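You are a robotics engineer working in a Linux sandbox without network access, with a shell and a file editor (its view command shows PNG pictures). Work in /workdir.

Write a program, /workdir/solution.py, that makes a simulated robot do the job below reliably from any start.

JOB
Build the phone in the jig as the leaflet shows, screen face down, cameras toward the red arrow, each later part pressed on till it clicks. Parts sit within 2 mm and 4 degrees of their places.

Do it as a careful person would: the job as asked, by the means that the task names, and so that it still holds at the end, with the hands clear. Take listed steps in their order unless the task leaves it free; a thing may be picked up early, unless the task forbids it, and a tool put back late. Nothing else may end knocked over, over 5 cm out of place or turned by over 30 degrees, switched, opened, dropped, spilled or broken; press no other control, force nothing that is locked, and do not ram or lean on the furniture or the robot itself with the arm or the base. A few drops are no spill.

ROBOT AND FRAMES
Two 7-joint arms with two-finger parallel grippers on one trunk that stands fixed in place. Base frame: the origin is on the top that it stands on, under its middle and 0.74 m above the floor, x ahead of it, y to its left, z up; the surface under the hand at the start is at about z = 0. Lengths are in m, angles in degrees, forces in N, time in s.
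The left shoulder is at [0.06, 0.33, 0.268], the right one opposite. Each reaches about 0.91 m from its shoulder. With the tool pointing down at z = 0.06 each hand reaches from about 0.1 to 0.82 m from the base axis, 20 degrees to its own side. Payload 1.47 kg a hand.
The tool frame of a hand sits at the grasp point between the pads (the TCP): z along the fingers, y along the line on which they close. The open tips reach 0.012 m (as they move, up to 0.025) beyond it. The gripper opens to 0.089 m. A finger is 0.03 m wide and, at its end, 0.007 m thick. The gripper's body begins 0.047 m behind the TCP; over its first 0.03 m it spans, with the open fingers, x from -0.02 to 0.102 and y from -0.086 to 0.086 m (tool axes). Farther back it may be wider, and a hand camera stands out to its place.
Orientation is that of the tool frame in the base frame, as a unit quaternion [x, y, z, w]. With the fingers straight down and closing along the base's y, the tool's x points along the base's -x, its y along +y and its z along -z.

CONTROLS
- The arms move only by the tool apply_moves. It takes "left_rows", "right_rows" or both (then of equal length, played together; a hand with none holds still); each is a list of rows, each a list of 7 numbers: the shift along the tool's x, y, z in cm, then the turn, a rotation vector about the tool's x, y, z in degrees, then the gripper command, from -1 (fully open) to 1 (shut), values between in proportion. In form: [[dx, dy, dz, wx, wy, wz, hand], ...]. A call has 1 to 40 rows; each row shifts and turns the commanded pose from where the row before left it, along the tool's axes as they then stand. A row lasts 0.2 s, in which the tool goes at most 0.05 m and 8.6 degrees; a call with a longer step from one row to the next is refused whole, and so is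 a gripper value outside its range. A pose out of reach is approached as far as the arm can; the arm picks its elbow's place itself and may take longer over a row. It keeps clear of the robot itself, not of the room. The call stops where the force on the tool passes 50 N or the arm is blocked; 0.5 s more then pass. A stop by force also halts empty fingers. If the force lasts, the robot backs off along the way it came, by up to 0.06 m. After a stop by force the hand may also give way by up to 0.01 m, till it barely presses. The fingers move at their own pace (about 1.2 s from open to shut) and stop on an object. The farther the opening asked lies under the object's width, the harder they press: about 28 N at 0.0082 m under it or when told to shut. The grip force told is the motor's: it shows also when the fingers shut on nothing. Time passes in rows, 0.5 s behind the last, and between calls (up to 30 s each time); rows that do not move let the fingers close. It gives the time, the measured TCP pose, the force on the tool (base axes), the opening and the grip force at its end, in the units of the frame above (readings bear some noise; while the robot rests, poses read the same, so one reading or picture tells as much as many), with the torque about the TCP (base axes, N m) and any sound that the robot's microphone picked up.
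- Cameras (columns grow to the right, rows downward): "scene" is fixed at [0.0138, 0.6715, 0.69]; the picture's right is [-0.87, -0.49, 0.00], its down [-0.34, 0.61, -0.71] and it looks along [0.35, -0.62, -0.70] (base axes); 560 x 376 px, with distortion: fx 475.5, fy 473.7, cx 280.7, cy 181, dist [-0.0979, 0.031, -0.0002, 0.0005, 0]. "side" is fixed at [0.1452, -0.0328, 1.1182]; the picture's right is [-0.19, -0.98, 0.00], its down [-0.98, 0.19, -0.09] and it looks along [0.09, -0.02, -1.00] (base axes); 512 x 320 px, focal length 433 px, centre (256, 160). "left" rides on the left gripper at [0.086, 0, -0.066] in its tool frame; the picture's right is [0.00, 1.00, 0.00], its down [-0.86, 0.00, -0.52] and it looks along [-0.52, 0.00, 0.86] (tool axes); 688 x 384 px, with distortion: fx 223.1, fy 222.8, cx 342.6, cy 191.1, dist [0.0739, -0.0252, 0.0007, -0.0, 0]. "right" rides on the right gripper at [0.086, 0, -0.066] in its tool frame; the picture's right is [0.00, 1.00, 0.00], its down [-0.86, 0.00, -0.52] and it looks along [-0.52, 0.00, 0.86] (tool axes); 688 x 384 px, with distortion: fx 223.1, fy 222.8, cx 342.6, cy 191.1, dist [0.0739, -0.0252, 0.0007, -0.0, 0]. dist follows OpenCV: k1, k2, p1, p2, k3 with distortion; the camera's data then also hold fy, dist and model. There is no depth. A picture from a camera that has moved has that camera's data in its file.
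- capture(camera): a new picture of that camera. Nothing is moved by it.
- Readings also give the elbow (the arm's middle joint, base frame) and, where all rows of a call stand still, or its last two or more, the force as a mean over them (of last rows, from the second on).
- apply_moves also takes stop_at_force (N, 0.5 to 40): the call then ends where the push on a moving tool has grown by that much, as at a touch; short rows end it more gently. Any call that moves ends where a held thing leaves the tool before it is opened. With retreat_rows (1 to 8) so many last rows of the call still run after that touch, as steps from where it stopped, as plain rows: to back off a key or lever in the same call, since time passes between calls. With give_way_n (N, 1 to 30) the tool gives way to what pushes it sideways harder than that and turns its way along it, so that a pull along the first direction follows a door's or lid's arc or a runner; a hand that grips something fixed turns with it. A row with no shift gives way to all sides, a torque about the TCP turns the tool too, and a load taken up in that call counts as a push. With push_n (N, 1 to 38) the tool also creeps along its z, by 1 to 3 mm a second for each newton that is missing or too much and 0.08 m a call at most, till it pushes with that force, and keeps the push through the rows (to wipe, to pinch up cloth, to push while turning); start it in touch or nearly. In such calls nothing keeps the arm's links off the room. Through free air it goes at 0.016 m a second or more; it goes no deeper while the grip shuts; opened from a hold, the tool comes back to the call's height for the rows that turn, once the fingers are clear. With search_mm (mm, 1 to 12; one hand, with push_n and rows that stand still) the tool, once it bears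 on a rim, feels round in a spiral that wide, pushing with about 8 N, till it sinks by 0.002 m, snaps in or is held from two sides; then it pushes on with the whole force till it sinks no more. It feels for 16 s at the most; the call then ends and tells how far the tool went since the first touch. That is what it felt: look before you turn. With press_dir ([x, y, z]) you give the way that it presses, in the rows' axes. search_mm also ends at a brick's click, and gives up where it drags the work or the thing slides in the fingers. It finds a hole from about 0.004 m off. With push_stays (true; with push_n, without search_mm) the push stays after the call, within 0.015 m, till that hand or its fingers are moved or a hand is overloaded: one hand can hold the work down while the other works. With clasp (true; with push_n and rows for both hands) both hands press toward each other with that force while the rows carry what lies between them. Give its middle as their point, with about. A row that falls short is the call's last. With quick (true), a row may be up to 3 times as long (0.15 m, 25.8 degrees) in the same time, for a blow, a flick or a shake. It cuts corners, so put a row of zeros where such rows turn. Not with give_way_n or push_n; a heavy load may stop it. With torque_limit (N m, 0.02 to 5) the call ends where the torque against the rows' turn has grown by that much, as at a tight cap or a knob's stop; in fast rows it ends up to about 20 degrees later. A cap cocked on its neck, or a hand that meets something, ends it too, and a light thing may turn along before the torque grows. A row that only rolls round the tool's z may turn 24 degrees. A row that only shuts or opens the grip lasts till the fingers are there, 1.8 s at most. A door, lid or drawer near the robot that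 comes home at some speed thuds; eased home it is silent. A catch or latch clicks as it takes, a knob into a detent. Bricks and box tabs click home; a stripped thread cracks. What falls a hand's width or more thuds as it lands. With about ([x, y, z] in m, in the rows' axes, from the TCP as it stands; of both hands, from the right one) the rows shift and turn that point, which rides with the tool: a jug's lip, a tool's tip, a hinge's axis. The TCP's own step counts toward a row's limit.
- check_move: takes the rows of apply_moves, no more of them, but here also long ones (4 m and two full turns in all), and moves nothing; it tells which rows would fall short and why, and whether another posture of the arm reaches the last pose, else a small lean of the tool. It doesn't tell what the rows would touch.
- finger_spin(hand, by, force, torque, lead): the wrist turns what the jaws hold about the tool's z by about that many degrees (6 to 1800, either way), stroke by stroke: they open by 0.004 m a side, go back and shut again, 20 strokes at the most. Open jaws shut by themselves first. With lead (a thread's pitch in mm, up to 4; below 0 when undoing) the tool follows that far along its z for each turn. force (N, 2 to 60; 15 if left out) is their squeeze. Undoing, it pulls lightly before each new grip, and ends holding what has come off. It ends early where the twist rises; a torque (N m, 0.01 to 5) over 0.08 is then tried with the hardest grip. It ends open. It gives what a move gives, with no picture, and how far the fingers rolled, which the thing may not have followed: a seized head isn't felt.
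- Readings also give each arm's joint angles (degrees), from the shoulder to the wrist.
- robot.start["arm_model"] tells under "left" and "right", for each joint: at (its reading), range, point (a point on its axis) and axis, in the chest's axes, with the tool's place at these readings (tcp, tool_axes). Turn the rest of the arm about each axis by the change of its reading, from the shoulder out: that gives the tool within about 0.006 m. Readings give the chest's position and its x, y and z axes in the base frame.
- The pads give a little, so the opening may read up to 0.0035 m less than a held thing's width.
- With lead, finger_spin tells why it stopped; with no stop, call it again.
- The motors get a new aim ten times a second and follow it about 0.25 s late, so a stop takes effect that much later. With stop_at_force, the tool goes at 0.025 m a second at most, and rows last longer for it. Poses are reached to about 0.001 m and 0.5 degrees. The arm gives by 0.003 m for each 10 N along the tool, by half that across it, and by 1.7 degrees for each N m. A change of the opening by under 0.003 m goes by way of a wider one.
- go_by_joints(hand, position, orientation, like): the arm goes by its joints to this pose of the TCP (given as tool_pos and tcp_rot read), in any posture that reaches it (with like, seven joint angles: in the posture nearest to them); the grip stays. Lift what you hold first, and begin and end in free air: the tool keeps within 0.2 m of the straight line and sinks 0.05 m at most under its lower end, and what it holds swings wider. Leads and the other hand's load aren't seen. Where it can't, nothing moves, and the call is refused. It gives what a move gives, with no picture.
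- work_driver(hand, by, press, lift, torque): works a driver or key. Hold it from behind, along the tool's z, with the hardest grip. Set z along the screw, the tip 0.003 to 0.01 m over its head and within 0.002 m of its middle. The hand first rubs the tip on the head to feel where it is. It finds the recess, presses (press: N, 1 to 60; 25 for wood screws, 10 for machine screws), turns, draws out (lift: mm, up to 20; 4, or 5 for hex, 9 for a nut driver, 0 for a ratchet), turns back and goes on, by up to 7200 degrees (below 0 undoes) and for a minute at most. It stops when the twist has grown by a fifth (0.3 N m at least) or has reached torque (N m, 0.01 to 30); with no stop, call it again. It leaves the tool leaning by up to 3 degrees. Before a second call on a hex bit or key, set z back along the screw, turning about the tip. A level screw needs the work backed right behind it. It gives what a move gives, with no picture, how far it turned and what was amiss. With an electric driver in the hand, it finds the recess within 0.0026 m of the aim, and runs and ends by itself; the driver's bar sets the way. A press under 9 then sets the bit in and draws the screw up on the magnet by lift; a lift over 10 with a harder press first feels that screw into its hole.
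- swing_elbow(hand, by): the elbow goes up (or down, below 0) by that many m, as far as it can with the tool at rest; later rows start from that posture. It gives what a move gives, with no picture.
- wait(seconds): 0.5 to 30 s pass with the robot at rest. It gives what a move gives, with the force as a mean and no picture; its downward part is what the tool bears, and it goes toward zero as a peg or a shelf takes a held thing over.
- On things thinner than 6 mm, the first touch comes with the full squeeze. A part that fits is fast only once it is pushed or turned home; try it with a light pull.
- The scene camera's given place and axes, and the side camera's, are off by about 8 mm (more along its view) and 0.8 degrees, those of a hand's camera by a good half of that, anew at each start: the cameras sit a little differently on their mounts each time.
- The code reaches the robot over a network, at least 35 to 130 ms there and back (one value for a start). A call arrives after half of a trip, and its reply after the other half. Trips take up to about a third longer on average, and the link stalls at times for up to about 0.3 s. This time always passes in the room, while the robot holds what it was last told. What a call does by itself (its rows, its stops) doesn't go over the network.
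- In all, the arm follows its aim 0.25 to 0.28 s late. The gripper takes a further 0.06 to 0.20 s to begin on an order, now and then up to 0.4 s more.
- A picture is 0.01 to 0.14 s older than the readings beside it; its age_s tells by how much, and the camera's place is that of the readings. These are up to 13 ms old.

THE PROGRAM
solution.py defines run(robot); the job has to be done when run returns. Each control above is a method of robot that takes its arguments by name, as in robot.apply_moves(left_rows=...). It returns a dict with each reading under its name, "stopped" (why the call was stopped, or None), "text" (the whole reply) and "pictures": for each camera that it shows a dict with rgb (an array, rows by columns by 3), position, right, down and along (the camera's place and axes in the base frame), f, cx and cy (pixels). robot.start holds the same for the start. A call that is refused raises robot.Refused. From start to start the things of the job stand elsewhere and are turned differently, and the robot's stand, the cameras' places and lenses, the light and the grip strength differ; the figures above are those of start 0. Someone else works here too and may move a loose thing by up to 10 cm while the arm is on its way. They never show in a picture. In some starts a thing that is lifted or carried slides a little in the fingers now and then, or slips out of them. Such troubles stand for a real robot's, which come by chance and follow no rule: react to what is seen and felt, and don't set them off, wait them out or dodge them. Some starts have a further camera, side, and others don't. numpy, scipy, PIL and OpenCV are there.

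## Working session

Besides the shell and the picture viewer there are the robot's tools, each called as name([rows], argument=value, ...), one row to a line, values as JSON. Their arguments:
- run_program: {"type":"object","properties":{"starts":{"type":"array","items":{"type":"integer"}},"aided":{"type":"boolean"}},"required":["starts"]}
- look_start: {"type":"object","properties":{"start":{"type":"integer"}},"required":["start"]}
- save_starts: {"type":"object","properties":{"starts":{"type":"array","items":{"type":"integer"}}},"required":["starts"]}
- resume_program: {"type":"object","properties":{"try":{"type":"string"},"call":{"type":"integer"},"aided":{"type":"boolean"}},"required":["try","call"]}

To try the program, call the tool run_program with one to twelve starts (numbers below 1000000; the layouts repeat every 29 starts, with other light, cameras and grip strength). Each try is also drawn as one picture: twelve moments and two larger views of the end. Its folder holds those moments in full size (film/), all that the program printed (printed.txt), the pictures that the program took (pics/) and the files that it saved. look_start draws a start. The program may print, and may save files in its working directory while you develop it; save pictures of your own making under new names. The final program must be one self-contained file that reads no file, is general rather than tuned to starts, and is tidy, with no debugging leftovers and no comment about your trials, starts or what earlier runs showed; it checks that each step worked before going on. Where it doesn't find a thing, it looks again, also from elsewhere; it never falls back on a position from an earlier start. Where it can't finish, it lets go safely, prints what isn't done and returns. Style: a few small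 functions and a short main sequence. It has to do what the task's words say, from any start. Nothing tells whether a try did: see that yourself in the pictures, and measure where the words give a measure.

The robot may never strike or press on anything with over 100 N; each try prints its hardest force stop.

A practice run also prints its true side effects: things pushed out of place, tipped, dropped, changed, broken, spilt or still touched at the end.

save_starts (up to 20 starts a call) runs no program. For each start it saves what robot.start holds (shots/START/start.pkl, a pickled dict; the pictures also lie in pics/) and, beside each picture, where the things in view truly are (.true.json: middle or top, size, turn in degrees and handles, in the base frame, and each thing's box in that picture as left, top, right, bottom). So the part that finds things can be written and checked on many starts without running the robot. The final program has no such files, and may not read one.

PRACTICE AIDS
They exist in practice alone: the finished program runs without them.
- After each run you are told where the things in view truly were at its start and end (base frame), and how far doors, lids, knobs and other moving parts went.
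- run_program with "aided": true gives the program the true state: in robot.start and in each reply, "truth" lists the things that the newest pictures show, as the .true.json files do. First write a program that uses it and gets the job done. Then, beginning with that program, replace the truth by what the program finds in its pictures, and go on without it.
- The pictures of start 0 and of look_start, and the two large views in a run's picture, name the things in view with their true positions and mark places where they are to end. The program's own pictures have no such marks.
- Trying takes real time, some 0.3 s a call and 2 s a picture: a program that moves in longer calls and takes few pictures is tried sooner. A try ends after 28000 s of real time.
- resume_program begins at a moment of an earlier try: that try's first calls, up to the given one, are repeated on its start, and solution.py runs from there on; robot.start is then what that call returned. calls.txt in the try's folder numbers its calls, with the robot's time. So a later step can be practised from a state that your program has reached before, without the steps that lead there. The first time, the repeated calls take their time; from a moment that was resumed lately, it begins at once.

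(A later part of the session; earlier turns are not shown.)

View /workdir/v/a.png

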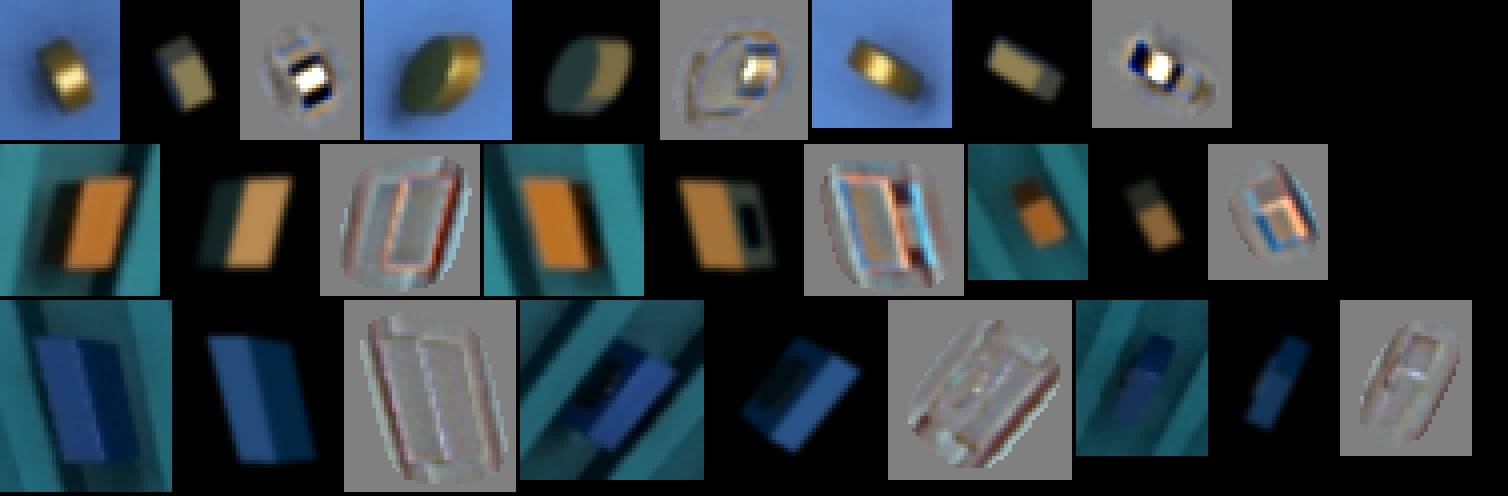

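```bash
cd /workdir; wc -l src/*.py; cat src/d_arm.py
```

```text
   84 src/a_geometry.py
  246 src/b_view.py
  113 src/c_parts.py
  173 src/c_search.py
  217 src/d_arm.py
  212 src/e_bench.py
  418 src/f_hands.py
 1463 total

# ---------------------------------------------------------------- arms

BASES = {'left': np.array([60., 330, 0]), 'right': np.array([60., -330, 0])}
POLE = np.zeros(3)
FULL_WIDTH = 88.8
CARRY_HEIGHT = 100
TO_WRIST = pose(z=-250)
HULL = np.array([(0, 0, -10, 30), (0, 50, -60, 36), (0, -50, -60, 36), (0, 0, -75, 42), (50, 0, -80, 25),
                 (90, 0, -78, 28), (0, 0, -125, 48), (0, 0, -185, 55), (0, 0, -250, 60)], float)


class Room:
    """The space that the hands may use, as a map of distances to what stands up from the table."""
    LOW, CELL = np.array([-300., -800, 0]), 10
    CELLS = (115, 160, 50)

    def __init__(self, safe_x, views=()):
        self.safe_x = safe_x
        grid = np.stack(np.indices(self.CELLS, np.float32), -1) * self.CELL + self.LOW
        x, z = grid[..., 0], grid[..., 2]
        free = (x < safe_x + 20 + z / 2) & (x < safe_x + 300) | (z > 290) & (x < safe_x + 300)
        for view in views:
            free[~free] = np.concatenate([view.sees_table(some) for some in np.array_split(grid[~free], 6)])
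        for k in range(22, -1, -1):  # the leaflets lean back, by one cell in two
            free[:-1, :, k] |= free[1:, :, k + 2]
        for centre, radius in ((BASES['left'], 45), (BASES['right'], 45), (POLE, 45)):
            free &= norm((grid - centre)[..., :2], axis=-1) > radius
        self.gaps = (ndimage.distance_transform_edt(free) * self.CELL).astype(np.float32)

    def gap(self, points):
        return ndimage.map_coordinates(self.gaps, ((points - self.LOW) / self.CELL).T, order=1, mode='nearest')

    def crowding(self, T):
        """How far the hand at T lacks a margin of 20 mm."""
        return max(0, np.max(HULL[:, 3] + 20 - self.gap(apply(T, HULL[:, :3]))))


class Arm:
    def __init__(self, robot, side, room, sounds):
        self.robot, self.side, self.room, self.sounds = robot, side, room, sounds
        self.base, self.sign = BASES[side], np.sign(BASES[side][1])
        self.mount, self.blur, self.cast, self.jig = CAMERA, 0.8, np.ones(3), None
        self.read(robot.start)
        self.aim, self.opening, self.parked = self.T, FULL_WIDTH, False

    def call(self, control, **arguments):
        try:
            reply = getattr(self.robot, control)(**arguments)
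        except self.robot.Refused as refusal:
            raise Trouble(f'{control} was refused: {refusal}') from refusal
        self.sounds += re.findall('snap|pop', ' '.join(re.findall('^heard.*', reply['text'], re.M)))
        return reply

    def read(self, reply):
        value = lambda name: reply[f'{self.side}_{name}']
        self.T = twist(np.r_[np.array(value('tool_pos')) * 1000, Rotation.from_quat(value('tcp_rot')).as_rotvec()])
        self.width, self.squeeze = value('grip_width') * 1000, value('gripper_force')
        self.shoulder, *_, self.wrist = np.array(value('joint angles')) * self.sign
        self.stopped = reply['stopped']

    def rows(self, poses, step=45, most_turn=8):
        """The rows through the poses, and the aim that they leave after the robot's rounding."""
        rows, aim = [], self.aim
        for goal in poses:
            start, shift, spin = aim, goal[:3, 3] - aim[:3, 3], untwist(inv(aim) @ goal)[3:]
            count = int(max(1, np.ceil(norm(shift) / step), np.ceil(np.degrees(norm(spin)) / most_turn)))
            for share in np.arange(1, count + 1) / count:
                v = untwist(inv(aim) @ pose(*shift * share) @ start @ twist([0, 0, 0, *spin * share]))
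                row = np.r_[np.round(v[:3] / 10, 2), np.round(np.degrees(v[3:]), 1)]
                aim = aim @ twist(np.r_[row[:3] * 10, np.radians(row[3:])])
                rows.append([*row.tolist(), float(np.clip(1 - 2 * self.opening / FULL_WIDTH, -1, 1))])
        return rows, aim

    def move(self, *poses, step=45, **options):
        rows, self.aim = self.rows(poses, step)
        for k in range(0, len(rows), 40):
            reply = self.call('apply_moves', **{f'{self.side}_rows': rows[k:k + 40]}, **options)
            self.read(reply)
            if self.stopped or 'commanded pose' in reply['text']:
                self.aim = self.T
                return

    def at(self, goal):
        return distance(self.T, goal) < 4 and angle_between(self.T, goal) < 3

    def grip(self, opening):
        self.opening = opening
        self.move(self.aim, self.aim)

    def settle(self, goal, sideways, upward):
        """Goes to the goal and corrects what is left, till it is within these bounds."""
        self.move(goal, goal, step=8)
        for _ in range(8):
            error = goal[:3, 3] - self.T[:3, 3]
            if norm(error[:2]) < sideways and abs(error[2]) < upward:
                break
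            aim = pose(*0.6 * error) @ self.aim
            self.move(aim, aim)

    def feel_down(self, depth, step=1):
        """Sinks till it touches something, and tells whether it did."""
        self.move(raised(self.aim, -depth), step=step, stop_at_force=1.5)
        return bool(self.stopped)

    def push_down(self, force, rows=3, **options):
        self.move(*[self.aim] * rows, push_n=force, press_dir=(-self.T[2, :3]).tolist(), **options)
        self.aim = self.T

    def rise(self, height):
        self.move(raised(self.aim, min(height, 6)), raised(self.aim, height), step=20)

    def can_reach(self, poses):
        rows, _ = self.rows(poses, 2000, 100)
        return 'fall short' not in self.call('check_move', **{f'{self.side}_rows': rows})['text']

    def polar(self, T):
        x, y, _ = T[:3, 3] - self.base
        return np.hypot(x, y), np.degrees(np.arctan2(y, x))

    def free_spot(self, radius, azimuth):
        """The nearest place where the upright hand can turn freely."""
        spot = self.base + max(radius, 260) * unit(azimuth)
        for centre, least in ((POLE, 200), *((base, 200) for base in BASES.values())):
            spot = centre + (spot - centre) * max(1, least / norm(spot - centre))
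        return np.array([min(spot[0], self.room.safe_x), spot[1], 0])

    def wrist_after(self, start, wrist, goal):
        return wrist + wrap(yaw_of(goal) - yaw_of(start)) - (self.polar(goal)[1] - self.polar(start)[1])

    def route(self, start, wrist, goal):
        """The poses from start to goal: straight if they are near, else upright over the free zone."""
        spin = wrap(yaw_of(goal) - yaw_of(start))
        unwound = wrap(self.wrist_after(start, wrist, goal)) - self.wrist_after(start, wrist, goal)
        if distance(start, goal) < 170 and angle_between(start, goal) < 50 and abs(unwound) < 1:
            return [goal]
        legs = []
        for T in (start, goal):
            high = raised(T, max(0, CARRY_HEIGHT - T[2, 3]))
            upright = hand(*self.free_spot(*self.polar(T))[:2], high[2, 3], yaw_of(T))
            legs.append([high, moved_to(high, (high + upright)[:3, 3] / 2), upright])
        a, b = (np.array([*self.polar(leg[2]), leg[2][2, 3]]) for leg in legs)
        count = int(max(abs(spin + unwound), 2 * abs(b[1] - a[1])) / 70) + 1
        across = [hand(*self.free_spot(*(a + (b - a) * share)[:2])[:2], (a + (b - a) * share)[2],
                       yaw_of(start) + (spin + unwound) * share) for share in np.arange(1, count) / count]
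        return legs[0] + across + legs[1][::-1] + [goal]

    def strain(self, goal):
        """How much a pose is to be avoided: obstacles, the arm's own base, a wrist near its stop or out of reach."""
        radius, azimuth = self.polar(goal)
        toward_base = goal[:3, 2] @ unit(azimuth)
        return (self.room.crowding(goal) / 3 + max(0, 30 - abs(wrap(yaw_of(goal) - azimuth))) / 10
                + 8 * max(0, toward_base - 0.2) + max(0, 185 + 55 * toward_base - radius) / 4
                + max(0, self.polar(goal @ TO_WRIST)[0] - 650) / 40)

    def go(self, goal):
        """Travels to the goal, if it is in reach."""
        route = self.route(self.T, self.wrist, goal)
        if not self.can_reach(route):
            return False
        self.parked = False
        self.move(*route)
        if not self.stopped and not self.at(goal):
            self.move(*[self.aim] * 6)
        return self.at(goal)

    def straighten(self, drift=45):
        """Turning the hand lets the joints drift toward their stops; this brings back the plain posture."""
        if self.parked or abs(wrap(self.shoulder + self.polar(self.T @ TO_WRIST)[1])) < drift:
            return
        radius, azimuth = self.polar(self.T)
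        spot = hand(*self.free_spot(min(radius, 400), azimuth)[:2], max(self.T[2, 3], 160), yaw_of(self.T))
        self.move(raised(self.T, max(0, CARRY_HEIGHT - self.T[2, 3])), spot)
        azimuth = self.polar(spot)[1]
        wrist = np.clip(wrap(yaw_of(spot) - azimuth + 180), -155, 155)
        goal = hand(*spot[:3, 3], azimuth + wrist - 180)
        with suppress(Trouble):
            self.read(self.call('go_by_joints', hand=self.side, position=(goal[:3, 3] / 1000).tolist(),
                                orientation=Rotation.from_matrix(goal[:3, :3]).as_quat().tolist(),
                                like=[-azimuth * self.sign, 0, 0, 120, 0, 70, wrist * self.sign]))
            self.aim = goal if self.at(goal) else self.T
            note('straightened', self.side, self.shoulder + azimuth, self.at(goal))

    def park(self):
        outward = 65 * self.sign
        for drift, turns in product((45, 0), (90, -90, 180)):
            self.straighten(drift)
            heading = outward + turns * np.sign(wrap(yaw_of(self.T) - self.polar(self.T)[1]))
            self.parked = self.parked or self.go(hand(*(self.base + 400 * unit(outward))[:2], 320, heading))

    def shoot(self):
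        return View(self.call('capture', camera=self.side)['pictures'][self.side], self)

    def look(self, target, height, earlier=(), leans=(0, 15, 31), headings=range(0, 360, 30), slants=(0, 22, 35)):
        """A picture of the target with the fingertips that far above it, from another side than the earlier ones."""
        self.straighten()
        options = []
        for heading, lean, slant, side in product(headings, leans, slants, range(0, 360, 45)):
            if slant == 0 and side:
                continue
            camera = hand(0, 0, 0, heading, lean) @ self.mount
            above = height + 28 + camera[2, 3]
            eye = target + above * (np.tan(np.radians(slant)) * unit(side) + [0, 0, 1])
            camera = moved_to(camera, eye)
            x, y, z = apply(inv(camera), target)
            if abs(x) > 0.8 * z or not -0.6 * z < y < 0.15 * z:
                continue
            goal, sight = camera @ inv(self.mount), (eye - target) / norm(eye - target)
            sameness = sum(max(0, sight @ view.sight(target) - 0.75) for view in earlier)
            travel = abs(wrap(self.wrist_after(self.T, self.wrist, goal)) - self.wrist)
            if self.room.crowding(goal) < 15:
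                options.append((self.strain(goal) + slant / 40 + z / 50 + travel / 90 + 20 * sameness, goal))
        options.sort(key=first)
        for _, goal in options[:6] + options[6:100:6]:
            if self.go(goal):
                return self.shoot()
        return None
```

```bash
cd /workdir; cat src/f_hands.py
```

```text
# ---------------------------------------------------------------- choosing a grip

@dataclass
class Hold:
    """A way to take a part. The frame, given in the part, lies between the finger corners with its z up."""
    frame: np.ndarray
    width: float
    lean: float
    tipping: float = 0  # how far the part is to be tipped over as it is put down
    skew: float = 0  # how far the pads are from square with its sides
    play: float = 7  # how much wider the fingers are opened

    @property
    def tool(self):
        return self.frame @ hand(0, 0, 0, 0, self.lean) @ pose(15, 0, -tip_depth(self.width))

    @property
    def opening(self):
        return self.width + self.play + self.skew / 4

    def fingers(self):
        """Points on the open fingertips, in the part."""
        ys = np.outer((1, -1), (self.width / 2 + 0.7, self.opening / 2 + 3.5, self.opening / 2 + 7.5)).ravel()
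        outline = [(x, 0) for x in range(-15, 16, 3)] + [(-15, -z) for z in range(3, 22, 3)]
        return apply(self.tool, [(x, y, tip_depth(self.width) + z) for (x, z), y in product(outline, ys)])


def holds(found):
    """The ways to take the part as it lies. A skewed grip only serves to move it."""
    part, T = found.part, found.T
    up = np.round(levelled(T)[0][2, :3])
    ahead = np.array([1, 0, 0] if up[2] else [0, 0, -1])  # a part on its side shows its underside that way
    base = pose(*part.model.middle)
    base[:3, :3] = np.array([ahead, np.cross(up, ahead), up]).T
    size = np.abs(base[:3, :3].T) @ part.model.size
    base = base @ pose(z=-size[2] / 2)
    for angle in range(0, 360, 30 if part.symmetry > 4 and up[2] else 90):
        depth, width = size[:2] if angle % 180 == 0 else size[1::-1]
        if found.upright:
            if width < 70 and not (part.waist and angle % 180):
                for skew, lean in product((0, 15, -15) if part.symmetry <= 4 else (0,), (30, 18, 45, 60)):
                    yield Hold(pose(*part.grip, angle + skew), part.waist or width, lean, skew=abs(skew))
            continue
        yield from (Hold(base @ pose(0, 0, size[2] / 2 - 1.2, angle), width, lean) for lean in (30, 45))
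        if up[2]:
            yield Hold(base @ pose(yaw=angle) @ pose(depth / 2 - 2, 0, 0.5), width, 62, -62 - np.degrees(np.arcsin(min(depth - 2, 10.5) / 30)))
        elif angle == 0:
            yield Hold(base @ pose(depth / 2 + 0.3, 0, min(size[2] - 4.5, size[2] / 2 - 1.2 if part.symmetry > 4 else 99)), width, 3, 57)


def neighbours(bench, found):
    """The loose parts that lie close to this one."""
    near = [examine(spot.part, found.views, spot.centre) for spot in bench.waiting(but=found.part)
            if norm((spot.outline - found.centre)[:, :2], axis=1).min() < min(found.part.length, 60) / 2 + 18]
    return [other for other in near if other.score > LEAST and other.apart(found) > 4]


def overlap(points, model, T):
    return model.buries(apply(inv(T), points)).max()


def clear_spots(bench, found, radius):
    """Places on the bare table to put the part down."""
    free = bench.free
    for other in bench.waiting(but=found.part):
        free = np.minimum(free, norm((MAP - other.centre)[..., :2], axis=2) - other.part.length / 2)
    reach = np.min([norm(MAP - base, axis=2) for base in BASES.values()], 0)
    merit = np.minimum(free, radius) - norm(MAP - found.centre, axis=2) / 25 - np.abs(reach - 330) / 15
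    for _ in range(4):
        spot = MAP[np.unravel_index(np.argmax(merit), merit.shape)]
        merit = merit - 99 * (norm(MAP - spot, axis=2) < 80)
        yield spot


def free_radius(bench, found):
    """How far round the part the table is bare."""
    around = norm((MAP - found.centre)[..., :2], axis=2)
    return around[(bench.free == 0) & (around > found.part.length + 8)].min()


def on_table(found, hold, spot, heading):
    """The pose of the part as it is let go at the spot."""
    T = pose(yaw=heading) @ turn(y=hold.tipping) @ inv(hold.frame)
    lowest = apply(T, np.vstack([found.part.model.points, hold.fingers()]))[:, 2].min()
    return pose(*(spot - apply(T, found.part.model.middle))[:2], -lowest) @ T


def awkwardness(bench, found, hold, others):
    """What speaks against a hold: things under the fingers, or a hand that comes too near the table."""
    fingers, tool = apply(found.T, hold.fingers()), found.T @ hold.tool
    floor = found.outline[:, 2].min()
    things = bench.standing(found.views[0].arm) + [(other.part.model, other.T) for other in others]
    buried = max(floor - fingers[:, 2].min() - 1, *(overlap(fingers, *thing) for thing in things))
    frame = levelled(found.T @ hold.frame)[0]
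    strips = [plane(raised(frame, 2) @ pose(-2, side * (hold.opening / 2 + 5)), (8, 14), 1) for side in (1, -1)]
    clutter = max(roughness(found.views, strip)[1:-1, 1:-1].max() for strip in strips)
    headroom = (apply(tool, HULL[1:, :3])[:, 2] - HULL[1:, 3]).min()
    cramped = headroom < 24 and free_radius(bench, found) < 70
    return (min(8 * buried, 12) + buried + min(20 * clutter, 4) + 20 * cramped + max(0, 12 - headroom)
            + (7 - hold.play) / 2 + hold.skew / 5 + abs(hold.lean - 30) / 30 + 10 * tool[2, 1] ** 2)


def fitting_seats(bench, arm, part, hold):
    """The poses in which the part can go into the phone with this hold."""
    return [seat for seat in bench.seats(part, arm) if hold.lean < 50 and hold.frame[2, 2] > 0.9
            and abs(wrap(2 * (yaw_of(inv(arm.jig) @ seat @ hold.frame) - part.across))) < 10]


def starts(bench, found, others, failed, to_seat):
    """The ways to pick the part up, as (cost, arm, hold, seats), the best first."""
    options = []
    for way in holds(found):
        cost, hold = min(((awkwardness(bench, found, hold, others), hold) for hold in (way, replace(way, play=4))), key=first)
        tool = found.T @ hold.tool
        cost += 6 * sum(distance(tool, T) < 8 and angle_between(tool, T) < 20 for T in failed)
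        for rank, arm in enumerate(bench.nearest(found.centre) if cost < (12 if others and to_seat else 40) else ()):
            seats = fitting_seats(bench, arm, found.part, hold) if to_seat else []
            options.append((cost + 2 * rank + arm.strain(tool) + (0 if seats else 2 if hold.tipping else 9), arm, hold, seats))
    return sorted(options, key=first)


def plan(bench, found, others, failed, to_seat):
    """The best move that an arm can make, as (arm, hold, pose of the part at the end, whether that is its seat):
    into the phone, else tipped toward upright or as it is onto the bare table."""
    part, options, refused = found.part, [], []
    spots = list(clear_spots(bench, found, part.length / 2 + 35 if found.upright else 110))
    for cost, arm, hold, seats in starts(bench, found, others, failed, to_seat)[:30]:
        options += [(cost + arm.strain(seat @ hold.tool), arm, hold, seat, True) for seat in seats]
        for (order, spot), heading in product(enumerate(spots), range(0, 360, 45)):
            end = on_table(found, hold, spot, heading)
            askew = abs(wrap(part.symmetry * (yaw_of(end) - yaw_of(arm.jig)))) / part.symmetry / 30 * found.upright
            options.append((cost + 9 * bool(seats) + order + askew + arm.strain(end @ hold.tool), arm, hold, end, False))
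    for cost, arm, hold, end, seated in sorted(options, key=first):
        if len(refused) < 60 and refused.count((arm, id(hold))) < 3:
            bench.use(arm).straighten()
            pick, put = found.T @ hold.tool, end @ hold.tool
            there = arm.route(arm.T, arm.wrist, raised(pick, 20)) + [pick]
            onward = arm.route(raised(pick, 20), wrap(arm.wrist_after(arm.T, arm.wrist, pick)), raised(put, 20)) + [put]
            if arm.can_reach(there + onward):
                note('plan', part.name, arm.side, cost, 'lean', hold.lean, hold.tipping, hold.skew, 'headings', yaw_of(pick), yaw_of(put), seated, len(refused))
                return arm, hold, end, seated
            refused += [(arm, id(hold))] * (1 if arm.can_reach(there) else 3)
    return None


# ---------------------------------------------------------------- taking and putting

def holding(arm, hold):
    return arm.squeeze > 4 and -3 < arm.width - hold.width < 2.5 + hold.skew / 5


def still_there(found, view):
    """Whether the picture shows the part where it was found, by its painting or else by its edges."""
    part = found.part
    _, (patch,) = fit(part.model, [view], found.T, [1e-3] * 6, ((1, 1.2, 1),))
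    note('before grip', likeness(found.T, patch), found.score, found.centre, truth=found.part.name)
    if likeness(found.T, patch) > 0.15:
        return True
    sheet = Sheet([view], pose(*found.centre[:2], found.centre[2] + part.model.size[2] / 2), (2 * part.length,) * 2, 0.6 * part.grain)
    note('edges', [(spot.apart(found), spot.score) for spot in match(part, [sheet], 1)])
    return any(spot.apart(found) < 2.5 and spot.score > 0.3 for spot in match(part, [sheet], 1)[:1])


def take(arm, found, hold):
    """Picks the part up and returns the pose of the tool in the part."""
    arm.opening = hold.opening
    if not arm.go(raised(found.T @ hold.tool, found.part.model.size[2] + 12)):
        raise Trouble('the hand did not get to the part')
    found = refined(found, found.views + [arm.shoot()])
    if not still_there(found, found.views[-1]):
        raise Trouble('the part is no longer there')
    goal = found.T @ hold.tool
    top = found.outline[:, 2].max() - apply(found.T, hold.frame[:3, 3])[2]
    arm.settle(raised(goal, top + 2), 0.8, 1.5)
    if not arm.feel_down(arm.T[2, 3] - goal[2, 3], step=2):
        arm.settle(goal, 0.8, 0.35)
    elif arm.T[2, 3] > goal[2, 3] + max(1.1, top - 2.2):
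        note('blocked', arm.T[:3, 3] - goal[:3, 3])
        raise Trouble('the fingers met something')
    arm.grip(max(0, hold.width - 5))
    grasp = squared(inv(found.T) @ arm.T, hold)
    note('gripped', arm.T[:3, 3] - goal[:3, 3], arm.width, arm.squeeze)
    arm.rise(20)
    if not holding(arm, hold):
        raise Trouble('the grip missed')
    return grasp


def squared(grasp, hold):
    """The pads centre the part and square it to themselves."""
    slip = untwist(inv(hold.tool) @ grasp) * [1, 0, 1, 0, 1, 0]
    return hold.tool @ twist(slip)


def carry(bench, arm, part, hold, grasp, end):
    """Brings the part over its goal, and tells whether the arm got there."""
    goal = raised(end @ grasp, part.model.size[2] + 12)
    for _ in range(2):
        arrived = arm.go(goal)
        bench.expect(part, pose(*(arm.T @ inv(grasp))[:2, 3], 6))
        if not holding(arm, hold):
            note('carry', arrived, arm.width, arm.squeeze, arm.stopped)
            raise Trouble('the part was lost on the way')
        if arrived:
            return True
        arm.straighten(0)
    return False


def set_down(bench, arm, part, grasp, end):
    arm.move(raised(end @ grasp, 5), step=10)
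    arm.feel_down(12, step=1.5)
    note('set down', (arm.T @ inv(grasp))[:3, 3] - end[:3, 3])
    arm.grip(arm.width + 4)
    arm.rise(12)
    bench.expect(part, end)


def let_go(arm):
    """Opens the fingers while they give way, since a small sideways push pops a latch."""
    arm.opening = arm.width + 4
    arm.push_down(2, rows=2, give_way_n=2)
    arm.rise(12)


def insert(bench, arm, part, hold, grasp, seat):
    """Lowers the part into its place, feeling for the pocket, and lets go."""
    held, (patch,) = fit(part.model, [arm.shoot()], arm.T @ inv(grasp), [1.5, 1.5, 0.3, 1, 1, 1])
    seen = squared(inv(held) @ arm.T, hold)
    note('in hand', likeness(held, patch), untwist(inv(arm.T @ inv(grasp)) @ held)[:3], np.degrees(untwist(inv(arm.T @ inv(grasp)) @ held)[3:]), arm.width, truth=part.name)
    if likeness(held, patch) > 0.3 and distance(inv(seen), inv(grasp)) > 0.8:
        grasp = seen
    height, slack = max(3, 0.9 * part.model.size[2], 6 * (part is SCREEN)), bench.slack()
    arm.settle(raised(seat @ grasp, height), 0.45, 1)
    bench.expect(part, seat)
    if not holding(arm, hold):
        raise Trouble('the part was lost over its place')
    arm.feel_down(height + 2)
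    note('touch', (inv(seat) @ arm.T @ inv(grasp))[:3, 3], bench.slack())
    if bench.slack() >= slack:
        arm.push_down(3, search_mm=2)
        note('search', (inv(seat) @ arm.T @ inv(grasp))[:3, 3], bench.slack(), arm.stopped, arm.width)
    let_go(arm)


def press(bench, arm, part):
    """Presses on the middle of the part with the corners of the shut fingers till it clicks."""
    middle = apply(arm.jig, part.seat)
    top = max(overlap(middle[None], *thing) for thing in bench.standing(arm) + [(part.model, bench.seats(part, arm)[0])])
    goal = pose(*middle + [0, 0, top], yaw_of(arm.T)) @ Hold(pose(), 0, 30).tool
    arm.opening, slack = 0, bench.slack()
    arm.move(raised(goal, 15))
    arm.grip(0)
    arm.settle(raised(goal, 5), 1, 1)
    arm.feel_down(10)
    note('press', part.name, arm.T[:3, 3] - goal[:3, 3], bench.slack())
    for force, options in ((3, {}), (5, {}), (5, {'search_mm': 1.5})):
        if bench.slack() >= slack:
            arm.push_down(force, **options)
            note('press', force, options, arm.T[:3, 3] - goal[:3, 3], bench.slack())
    arm.rise(15)


def reseat(bench, arm, part):
    """Takes a part that lies loose in the phone by its sides, which squares it, and feels it home."""
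    seat = bench.seats(part, arm)[0]
    width = part.waist or part.model.size[int(not part.across)]
    hold = min((Hold(pose(*part.grip, part.across + way), width, 30) for way in (0, 180)),
               key=lambda hold: arm.strain(seat @ hold.tool) + angle_between(arm.T, seat @ hold.tool) / 90)
    arm.opening, slack = hold.opening, bench.slack()
    if arm.go(raised(seat @ hold.tool, 15)):
        arm.grip(hold.opening)
        arm.settle(raised(seat @ hold.tool, 7), 0.5, 1)
        arm.feel_down(6)
        arm.grip(max(0, hold.width - 5))
        note('regripped', part.name, arm.T[:3, 3] - (seat @ hold.tool)[:3, 3], arm.width, bench.slack())
        if bench.slack() >= slack:
            arm.push_down(3, search_mm=2)
            note('search', arm.T[:3, 3] - (seat @ hold.tool)[:3, 3], bench.slack(), arm.stopped)
        let_go(arm)


def fasten(bench, arm):
    """Latches again whatever has popped: the newest part or one that it sits on."""
    stack = bench.built[-1:]
    for part in bench.built[:0:-1]:
        offset = np.subtract(stack[-1].seat, part.seat)
        if offset[2] > 0 and all(np.abs(offset[:2]) < part.model.size[:2] / 2):
            stack.append(part)
    for remedy, part in product((press, reseat, press, reseat), stack[1:2] + stack[:1] + stack[2:]):
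        if bench.slack() > 0:
            remedy(bench, arm, part)
    if bench.slack() > 0:
        raise Trouble(f'a latch came open as the {stack[0].name} went in')


def lies_in_place(arm, part, seat):
    arm.opening = FULL_WIDTH
    arm.rise(55)
    arm.grip(FULL_WIDTH)
    T, (patch,) = fit(part.model, [arm.shoot()], seat, [2, 2, 0.3, 1, 1, 5])
    error = norm(apply(T, part.model.points) - apply(seat, part.model.points), axis=1).max()
    note('in place', likeness(T, patch), error, truth=part.name)
    return likeness(T, patch) > 0.2 and error < 2.5


def handle(bench, found, failed, to_seat=True):
    """Makes one move with the part, or with another that is in its way. Returns the arm that put it into the phone."""
    part, others = found.part, neighbours(bench, found)
    move = None if any(overlap(found.outline, other.part.model, other.T) > 3 and other.centre[2] > found.centre[2] + 2 for other in others) \
        else plan(bench, found, others, failed, to_seat)
    if not move:
        if not others or not to_seat:
            raise Trouble(f'no grip was found for the {part.name}')
        handle(bench, locate(bench, min(others, key=lambda other: norm(other.centre - found.centre)).part), failed, to_seat=False)
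        return None
    arm, hold, end, seated = move
    failed.append(found.T @ hold.tool)
    grasp = take(bench.use(arm), found, hold)
    if not carry(bench, arm, part, hold, grasp, end):
        end, seated = found.T, False
        if not carry(bench, arm, part, hold, grasp, end):
            raise Trouble('the arm is stuck')
    if not seated:
        set_down(bench, arm, part, grasp, end)
        return None
    heard = len(bench.sounds)
    insert(bench, arm, part, hold, grasp, end)
    if part is SCREEN:
        return arm if lies_in_place(arm, part, end) else None
    if len(bench.sounds) == heard:
        press(bench, arm, part)
    return arm if len(bench.sounds) > heard else None


def recover(bench):
    """Sets down whatever a hand still holds and lifts it clear."""
    for arm in bench.arms:
        if not arm.parked:
            if arm.squeeze > 4 and arm.width > 3:
                arm.feel_down(arm.T[2, 3] - 20, step=3)
                arm.grip(arm.width + 6)
            arm.rise(25)


def persist(bench, part, step):
    """Finds the part and tries the step on it, till that succeeds."""
    failed = []
    for _ in range(9):
        for arm in bench.arms:
            arm.opening = FULL_WIDTH
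        try:
            result = step(bench, locate(bench, part), failed)
            if result:
                return result
        except Trouble as trouble:
            note('TROUBLE', trouble)
            recover(bench)
    raise Trouble(f'the {part.name} could not be handled')


def in_the_way(bench, points):
    """Whether any of the points lies where the phone or the fingers that build it will be."""
    x, y, z = np.abs(apply(inv(bench.arms[0].jig), points)).T
    return np.any((x < 68) & (y < 35 + 10 * (x < 25)) & (z > 13.5))


def move_aside(bench, found, failed):
    return not in_the_way(bench, found.outline) or handle(bench, found, failed, to_seat=False)


def clear_jig(bench):
    """Moves loose parts out of the jig: those known to lie there, then whatever else shows on its plain bed."""
    for spot in bench.waiting():
        if in_the_way(bench, spot.outline + [0, 0, 20]):
            persist(bench, spot.part, move_aside)
    bed = plane(raised(bench.arms[0].jig, 15), (50, 114), 1)
    for _ in range(4):
        edges = blur(np.float32(roughness(bench.look_round(bed[25, 57], 50), bed)), 3)
        note('bed', edges.max())
        if edges.max() < 0.04:
            return
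        point = bed[np.unravel_index(np.argmax(edges), edges.shape)]
        views = bench.look_round(point, 30)
        found = likeliest(examine(part, views, point) for part in PARTS if part.length < 60)[0]
        note('in the bed', found.part.name, found.score, found.centre, truth=found.part.name)
        if found.score > LEAST:
            bench.expect(found.part, found.T)
            persist(bench, found.part, move_aside)


def install(bench, part):
    arm = persist(bench, part, handle)
    bench.built.append(part)
    fasten(bench, arm)


def prepare(bench):
    find_jig(bench)
    for arm in bench.arms[::-1]:
        calibrate(bench, arm)
    survey(bench)
    clear_jig(bench)


def run(robot):
    bench = Bench(robot)
    try:
        prepare(bench)
        for part in PARTS:
            install(bench, part)
    except Trouble as trouble:
        print(f'Stopped: {trouble}. Not built in:', ', '.join(part.name for part in PARTS if part not in bench.built) or 'nothing')
        recover(bench)
    for arm in bench.arms:
        arm.park()
```

```bash
cd /workdir; cat src/e_bench.py
```

```text
# ---------------------------------------------------------------- the bench

SURE, LEAST = 0.43, 0.28  # scores of a sighting
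MAP_CELL = 5
MAP = plane(pose(330, 40), (250, 140), MAP_CELL)


class Bench:
    """What is known of the work place: the jig, the free table, and where each part may lie."""

    def __init__(self, robot):
        room = Room(300)
        self.spots, self.built, self.sounds, self.free = {}, [], [], None
        self.arms = [Arm(robot, side, room, self.sounds) for side in BASES]

    def nearest(self, point):
        return sorted(self.arms, key=lambda arm: norm(arm.base - point))

    def use(self, arm):
        for other in self.arms:
            if other is not arm and not other.parked:
                other.park()
        return arm

    def look(self, point, height, *earlier, **options):
        """A picture of the point by the nearer arm that can take it."""
        for extra, arm in product((0, 40, 100), self.nearest(point)):
            if norm(arm.base - point) < 750:
                view = self.use(arm).look(np.array(point, float), height + extra, earlier, **options)
                if view:
                    return view
        raise Trouble(f'cannot look at {np.round(point)}')

    def look_round(self, point, height):
        """Three pictures of the point from different sides."""
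        views = []
        for _ in range(3):
            views.append(self.look(point, height, *views, slants=(22, 35)))
        return views

    def seats(self, part, arm):
        return [arm.jig @ pose(*part.seat, yaw) for yaw in np.arange(part.symmetry) * 360 / part.symmetry]

    def standing(self, arm):
        """The jig and what is built in it, as (model, pose)."""
        return [(part.model, self.seats(part, arm)[0]) for part in [JIG] + self.built]

    def slack(self):
        """How many of the built parts have not been heard to latch, or have popped off again."""
        return len(self.built) - 1 - self.sounds.count('snap') + self.sounds.count('pop')

    def waiting(self, but=None):
        """The other loose parts, where they most likely lie."""
        return [spots[0] for part, spots in self.spots.items() if spots and part is not but and part not in self.built]

    def expect(self, part, T):
        """Notes where the part was last seen or left."""
        self.spots[part] = [Sighting(part, T, 1)] + [spot for spot in self.spots[part] if spot.score < 1]


def find_jig(bench):
    """Looks over the table from high up for the jig, and for what stands in the way of the arms."""
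    for shift in (0, -120):
        views = [bench.look((x + shift, y, 0), 320, leans=(31,))
                 for x, y in ((450, 150), (480, 450), (300, 400), (300, -350), (480, -330), (450, -40))]
        sheets = [Sheet([view], pose(*view.T[:2, 3], 12), (900, 900), JIG.grain) for view in views]
        found = match(JIG, sheets, 1)[0]
        note('jig', found.score, found.centre, yaw_of(found.T))
        if found.score > 0.25:
            room = Room(found.centre[0] + 110, views)
            for arm in bench.arms:
                arm.room, arm.jig = room, pose(*found.centre[:2], 0, yaw_of(found.T))
            return
    raise Trouble('the jig was not found')


def calibrate(bench, arm):
    """Fits the jig's pose and the camera's place on the hand to pictures of the jig from all round."""
    azimuth, spread, mount_spread = arm.polar(arm.jig)[1], [15, 15, 0.01, 0.01, 0.01, 5], [5, 5, 8, 0.6, 0.6, 0.6]
    views = [bench.use(arm).look(apply(arm.jig, [0, 0, 14]), 45, leans=(lean,), headings=azimuth + side + np.array([-20, 0, 20]))
             for side, lean in ((60, 45), (120, 0), (180, -10), (240, 45), (300, 0))]
    views = [view for view in views if view]
    if len(views) < 3:
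        raise Trouble(f'the {arm.side} hand cannot look at the jig')
    T = match(JIG, [Sheet(views, raised(arm.jig, 14), (300, 300), JIG.grain)], 1)[0].T
    T, _ = fit(JIG.model, views, pose(*T[:2, 3], 0, yaw_of(T)), spread, ((6, 1.5, 6), (3, 1.2, 4), (2, 1, 3)), mount_spread)

    def redness(end):
        samples = [view.sample(plane(end @ pose(-81, 0, 5.9), (10, 6), 1), 1) for view in views]
        return sum(np.sum(seen * (image[..., 0] - image[..., 1])) for image, seen in samples)

    T = max((T, T @ turn(z=180)), key=redness)

    def misfit(sigma):
        arm.blur = sigma
        return sum(np.log(patch.variance) for patch in fit(JIG.model, views[:3], T, spread, ((1, 0.5, 1),))[1])

    arm.blur = min((0.4, 0.6, 0.8, 1.1, 1.5), key=misfit)
    arm.jig, patches = fit(JIG.model, views, T, spread, ((1, 0.5, 4),), mount_spread)
    cream = np.median([patch.colours[JIG.model.shades.index(('cream', 2, True)) - 1] for patch in patches], 0) / COLOURS['cream']
    arm.cast = cream / cream.mean()
    note('calibrated', arm.side, len(views), arm.jig[:3, 3], yaw_of(arm.jig), untwist(inv(CAMERA) @ arm.mount)[:3], arm.blur, [likeness(arm.jig, p) for p in patches])


def distinct(sightings):
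    """The likeliest sighting at each place."""
    spots = []
    for spot in likeliest(sightings):
        if all(spot.apart(other) > 8 + spot.part.length / 3 for other in spots):
            spots.append(spot)
    return spots


def overview(view, grain):
    return Sheet([view], pose(*view.T[:2, 3], 11, yaw_of(view.tool)), (380, 560), grain)


def survey(bench):
    """Takes pictures till the whole table within reach is seen, and notes where the parts may lie."""
    room, points, views = bench.arms[0].room, MAP.reshape(-1, 3), []
    open_table = lambda places: room.gap(places * [1, 1, 0] + [0, 0, 50]) > 12
    unseen = ((np.min([norm(points - base, axis=1) for base in BASES.values()], 0) < 610) & (points[:, 0] > 20)
              & (np.abs(points[:, 1] - 40) < 580) & open_table(points)).reshape(MAP.shape[:2])
    table = np.zeros_like(unseen)
    while unseen.sum() > 15 and len(views) < 22:
        own_side = (MAP[..., 1] > 0) == (bench.arms[1].parked)
        wanted = unseen * own_side if (unseen * own_side).sum() > 8 else unseen
        cell = np.unravel_index(np.argmax(blur(np.float32(wanted), 14) * wanted), unseen.shape)
        unseen &= norm(MAP - MAP[cell], axis=2) > 20
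        try:
            views.append(bench.look(MAP[cell], 90, leans=(31,)))
        except Trouble:
            continue
        seen = (views[-1].sample(MAP + [0, 0, 8], 1)[1] > 0) & (norm((MAP - views[-1].T[:3, 3])[..., :2], axis=2) < 1.3 * views[-1].T[2, 3])
        table |= seen & views[-1].sees_table(points).reshape(seen.shape)
        unseen &= ~seen
    bench.free = ndimage.distance_transform_edt(np.pad(table, 1))[1:-1, 1:-1] * MAP_CELL
    taken, seen = [], {part: [] for part in sorted(PARTS, key=lambda part: -part.length) if part not in bench.built}
    for k, grain in product(range(0, len(views), 6), {part.grain for part in seen}):
        sheets = [overview(view, grain) for view in views[k:k + 6]]
        for part in seen:
            seen[part] += match(part, sheets, 5) if part.grain == grain else []
    for part in seen:
        spots = [spot for spot in distinct(seen[part]) if open_table(spot.centre[None])[0]]
        for spot in spots:
            spot.score *= 0.6 if any(covers(other, spot) for other in taken) else 1
        bench.spots[part] = likeliest(spots)[:10]
        taken += bench.spots[part][:int(part.length > 17)]
    note('survey', len(views), unseen.sum())


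def covers(large, small, margin=2):
    return all(np.abs(apply(inv(large.T), small.centre)[:2]) < large.part.model.size[:2] / 2 + margin)


def inspect(bench, part, point):
    """Looks closely at a place where the part may lie."""
    height, side = 30 + max(0, part.length - 40) / 2, 2 * part.length + 50
    views = [bench.look(point, height, slants=(22, 35))]
    spots = distinct(match(part, [Sheet(views, pose(*point[:2], point[2] + 2), (side, side), 0.7 * part.grain)], 2))
    point = max(spots, key=lambda spot: spot.score - norm(spot.centre - point) / 200).centre if spots else point
    for _ in range(2):
        views = views + [bench.look(point, height, *views, slants=(22, 35))]
        found = examine(part, views, point)
        note('examined', part.name, len(views), found.score, found.centre, yaw_of(found.T), np.degrees(np.arccos(found.T[2, 2])), truth=part.name)
        if found.score < 0.15 or found.score > 0.5 and found.upright and (levelled(found.T)[1] < 1 or part.length > 30):
            break
        point = found.centre
    if found.score > LEAST and (found.score < 0.55 or not found.upright) and is_something_else(bench, found):
        found.score = 0
    return found


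def is_something_else(bench, found):
    """Whether what was found is only a piece of a larger part."""
    for spot in bench.waiting():
        if spot.part.length > found.part.length and covers(spot, found, 6):
            rival = examine(spot.part, found.views, spot.centre)
            note('rival', spot.part.name, rival.score, covers(rival, found, -1))
            if covers(rival, found, -1) and rival.upright and rival.score > max(SURE, 0.8 * found.score):
                return True
    return False


def spots_near(bench, part, point):
    """The places within a hand's length of the point where the part may lie now."""
    views = [bench.look(point, 90, leans=(31,))]
    views.append(bench.look(point, 90, *views, leans=(31,), headings=yaw_of(views[0].tool) + np.arange(90, 271, 30)))
    spots = distinct(match(part, [overview(view, part.grain) for view in views], 5))
    return [Sighting(part, spot.T, spot.score + 0.1) for spot in spots if norm(spot.centre - point) < 125]


def locate(bench, part):
    """Finds the part: at its likeliest place, round about there, at the other places, then all over the table."""
    for last_resort in (False, True):
        spots, tried, best = list(bench.spots[part]), [], Sighting(part, pose(), 0)
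        while spots and len(tried) < 7 and best.score < (SURE if len(tried) < 3 else LEAST + 0.07):
            spot = spots.pop(0)
            if all(spot.apart(other) > 10 for other in tried):
                tried.append(spot)
                with suppress(Trouble):
                    best = likeliest([best, inspect(bench, part, spot.centre)])[0]
                    if len(tried) == 1 and best.score < SURE:
                        spots = likeliest(spots + spots_near(bench, part, spot.centre))
        if best.score > LEAST:
            bench.expect(part, best.T)
            return best
        if not last_resort:
            survey(bench)
    raise Trouble(f'the {part.name} was not found')
```

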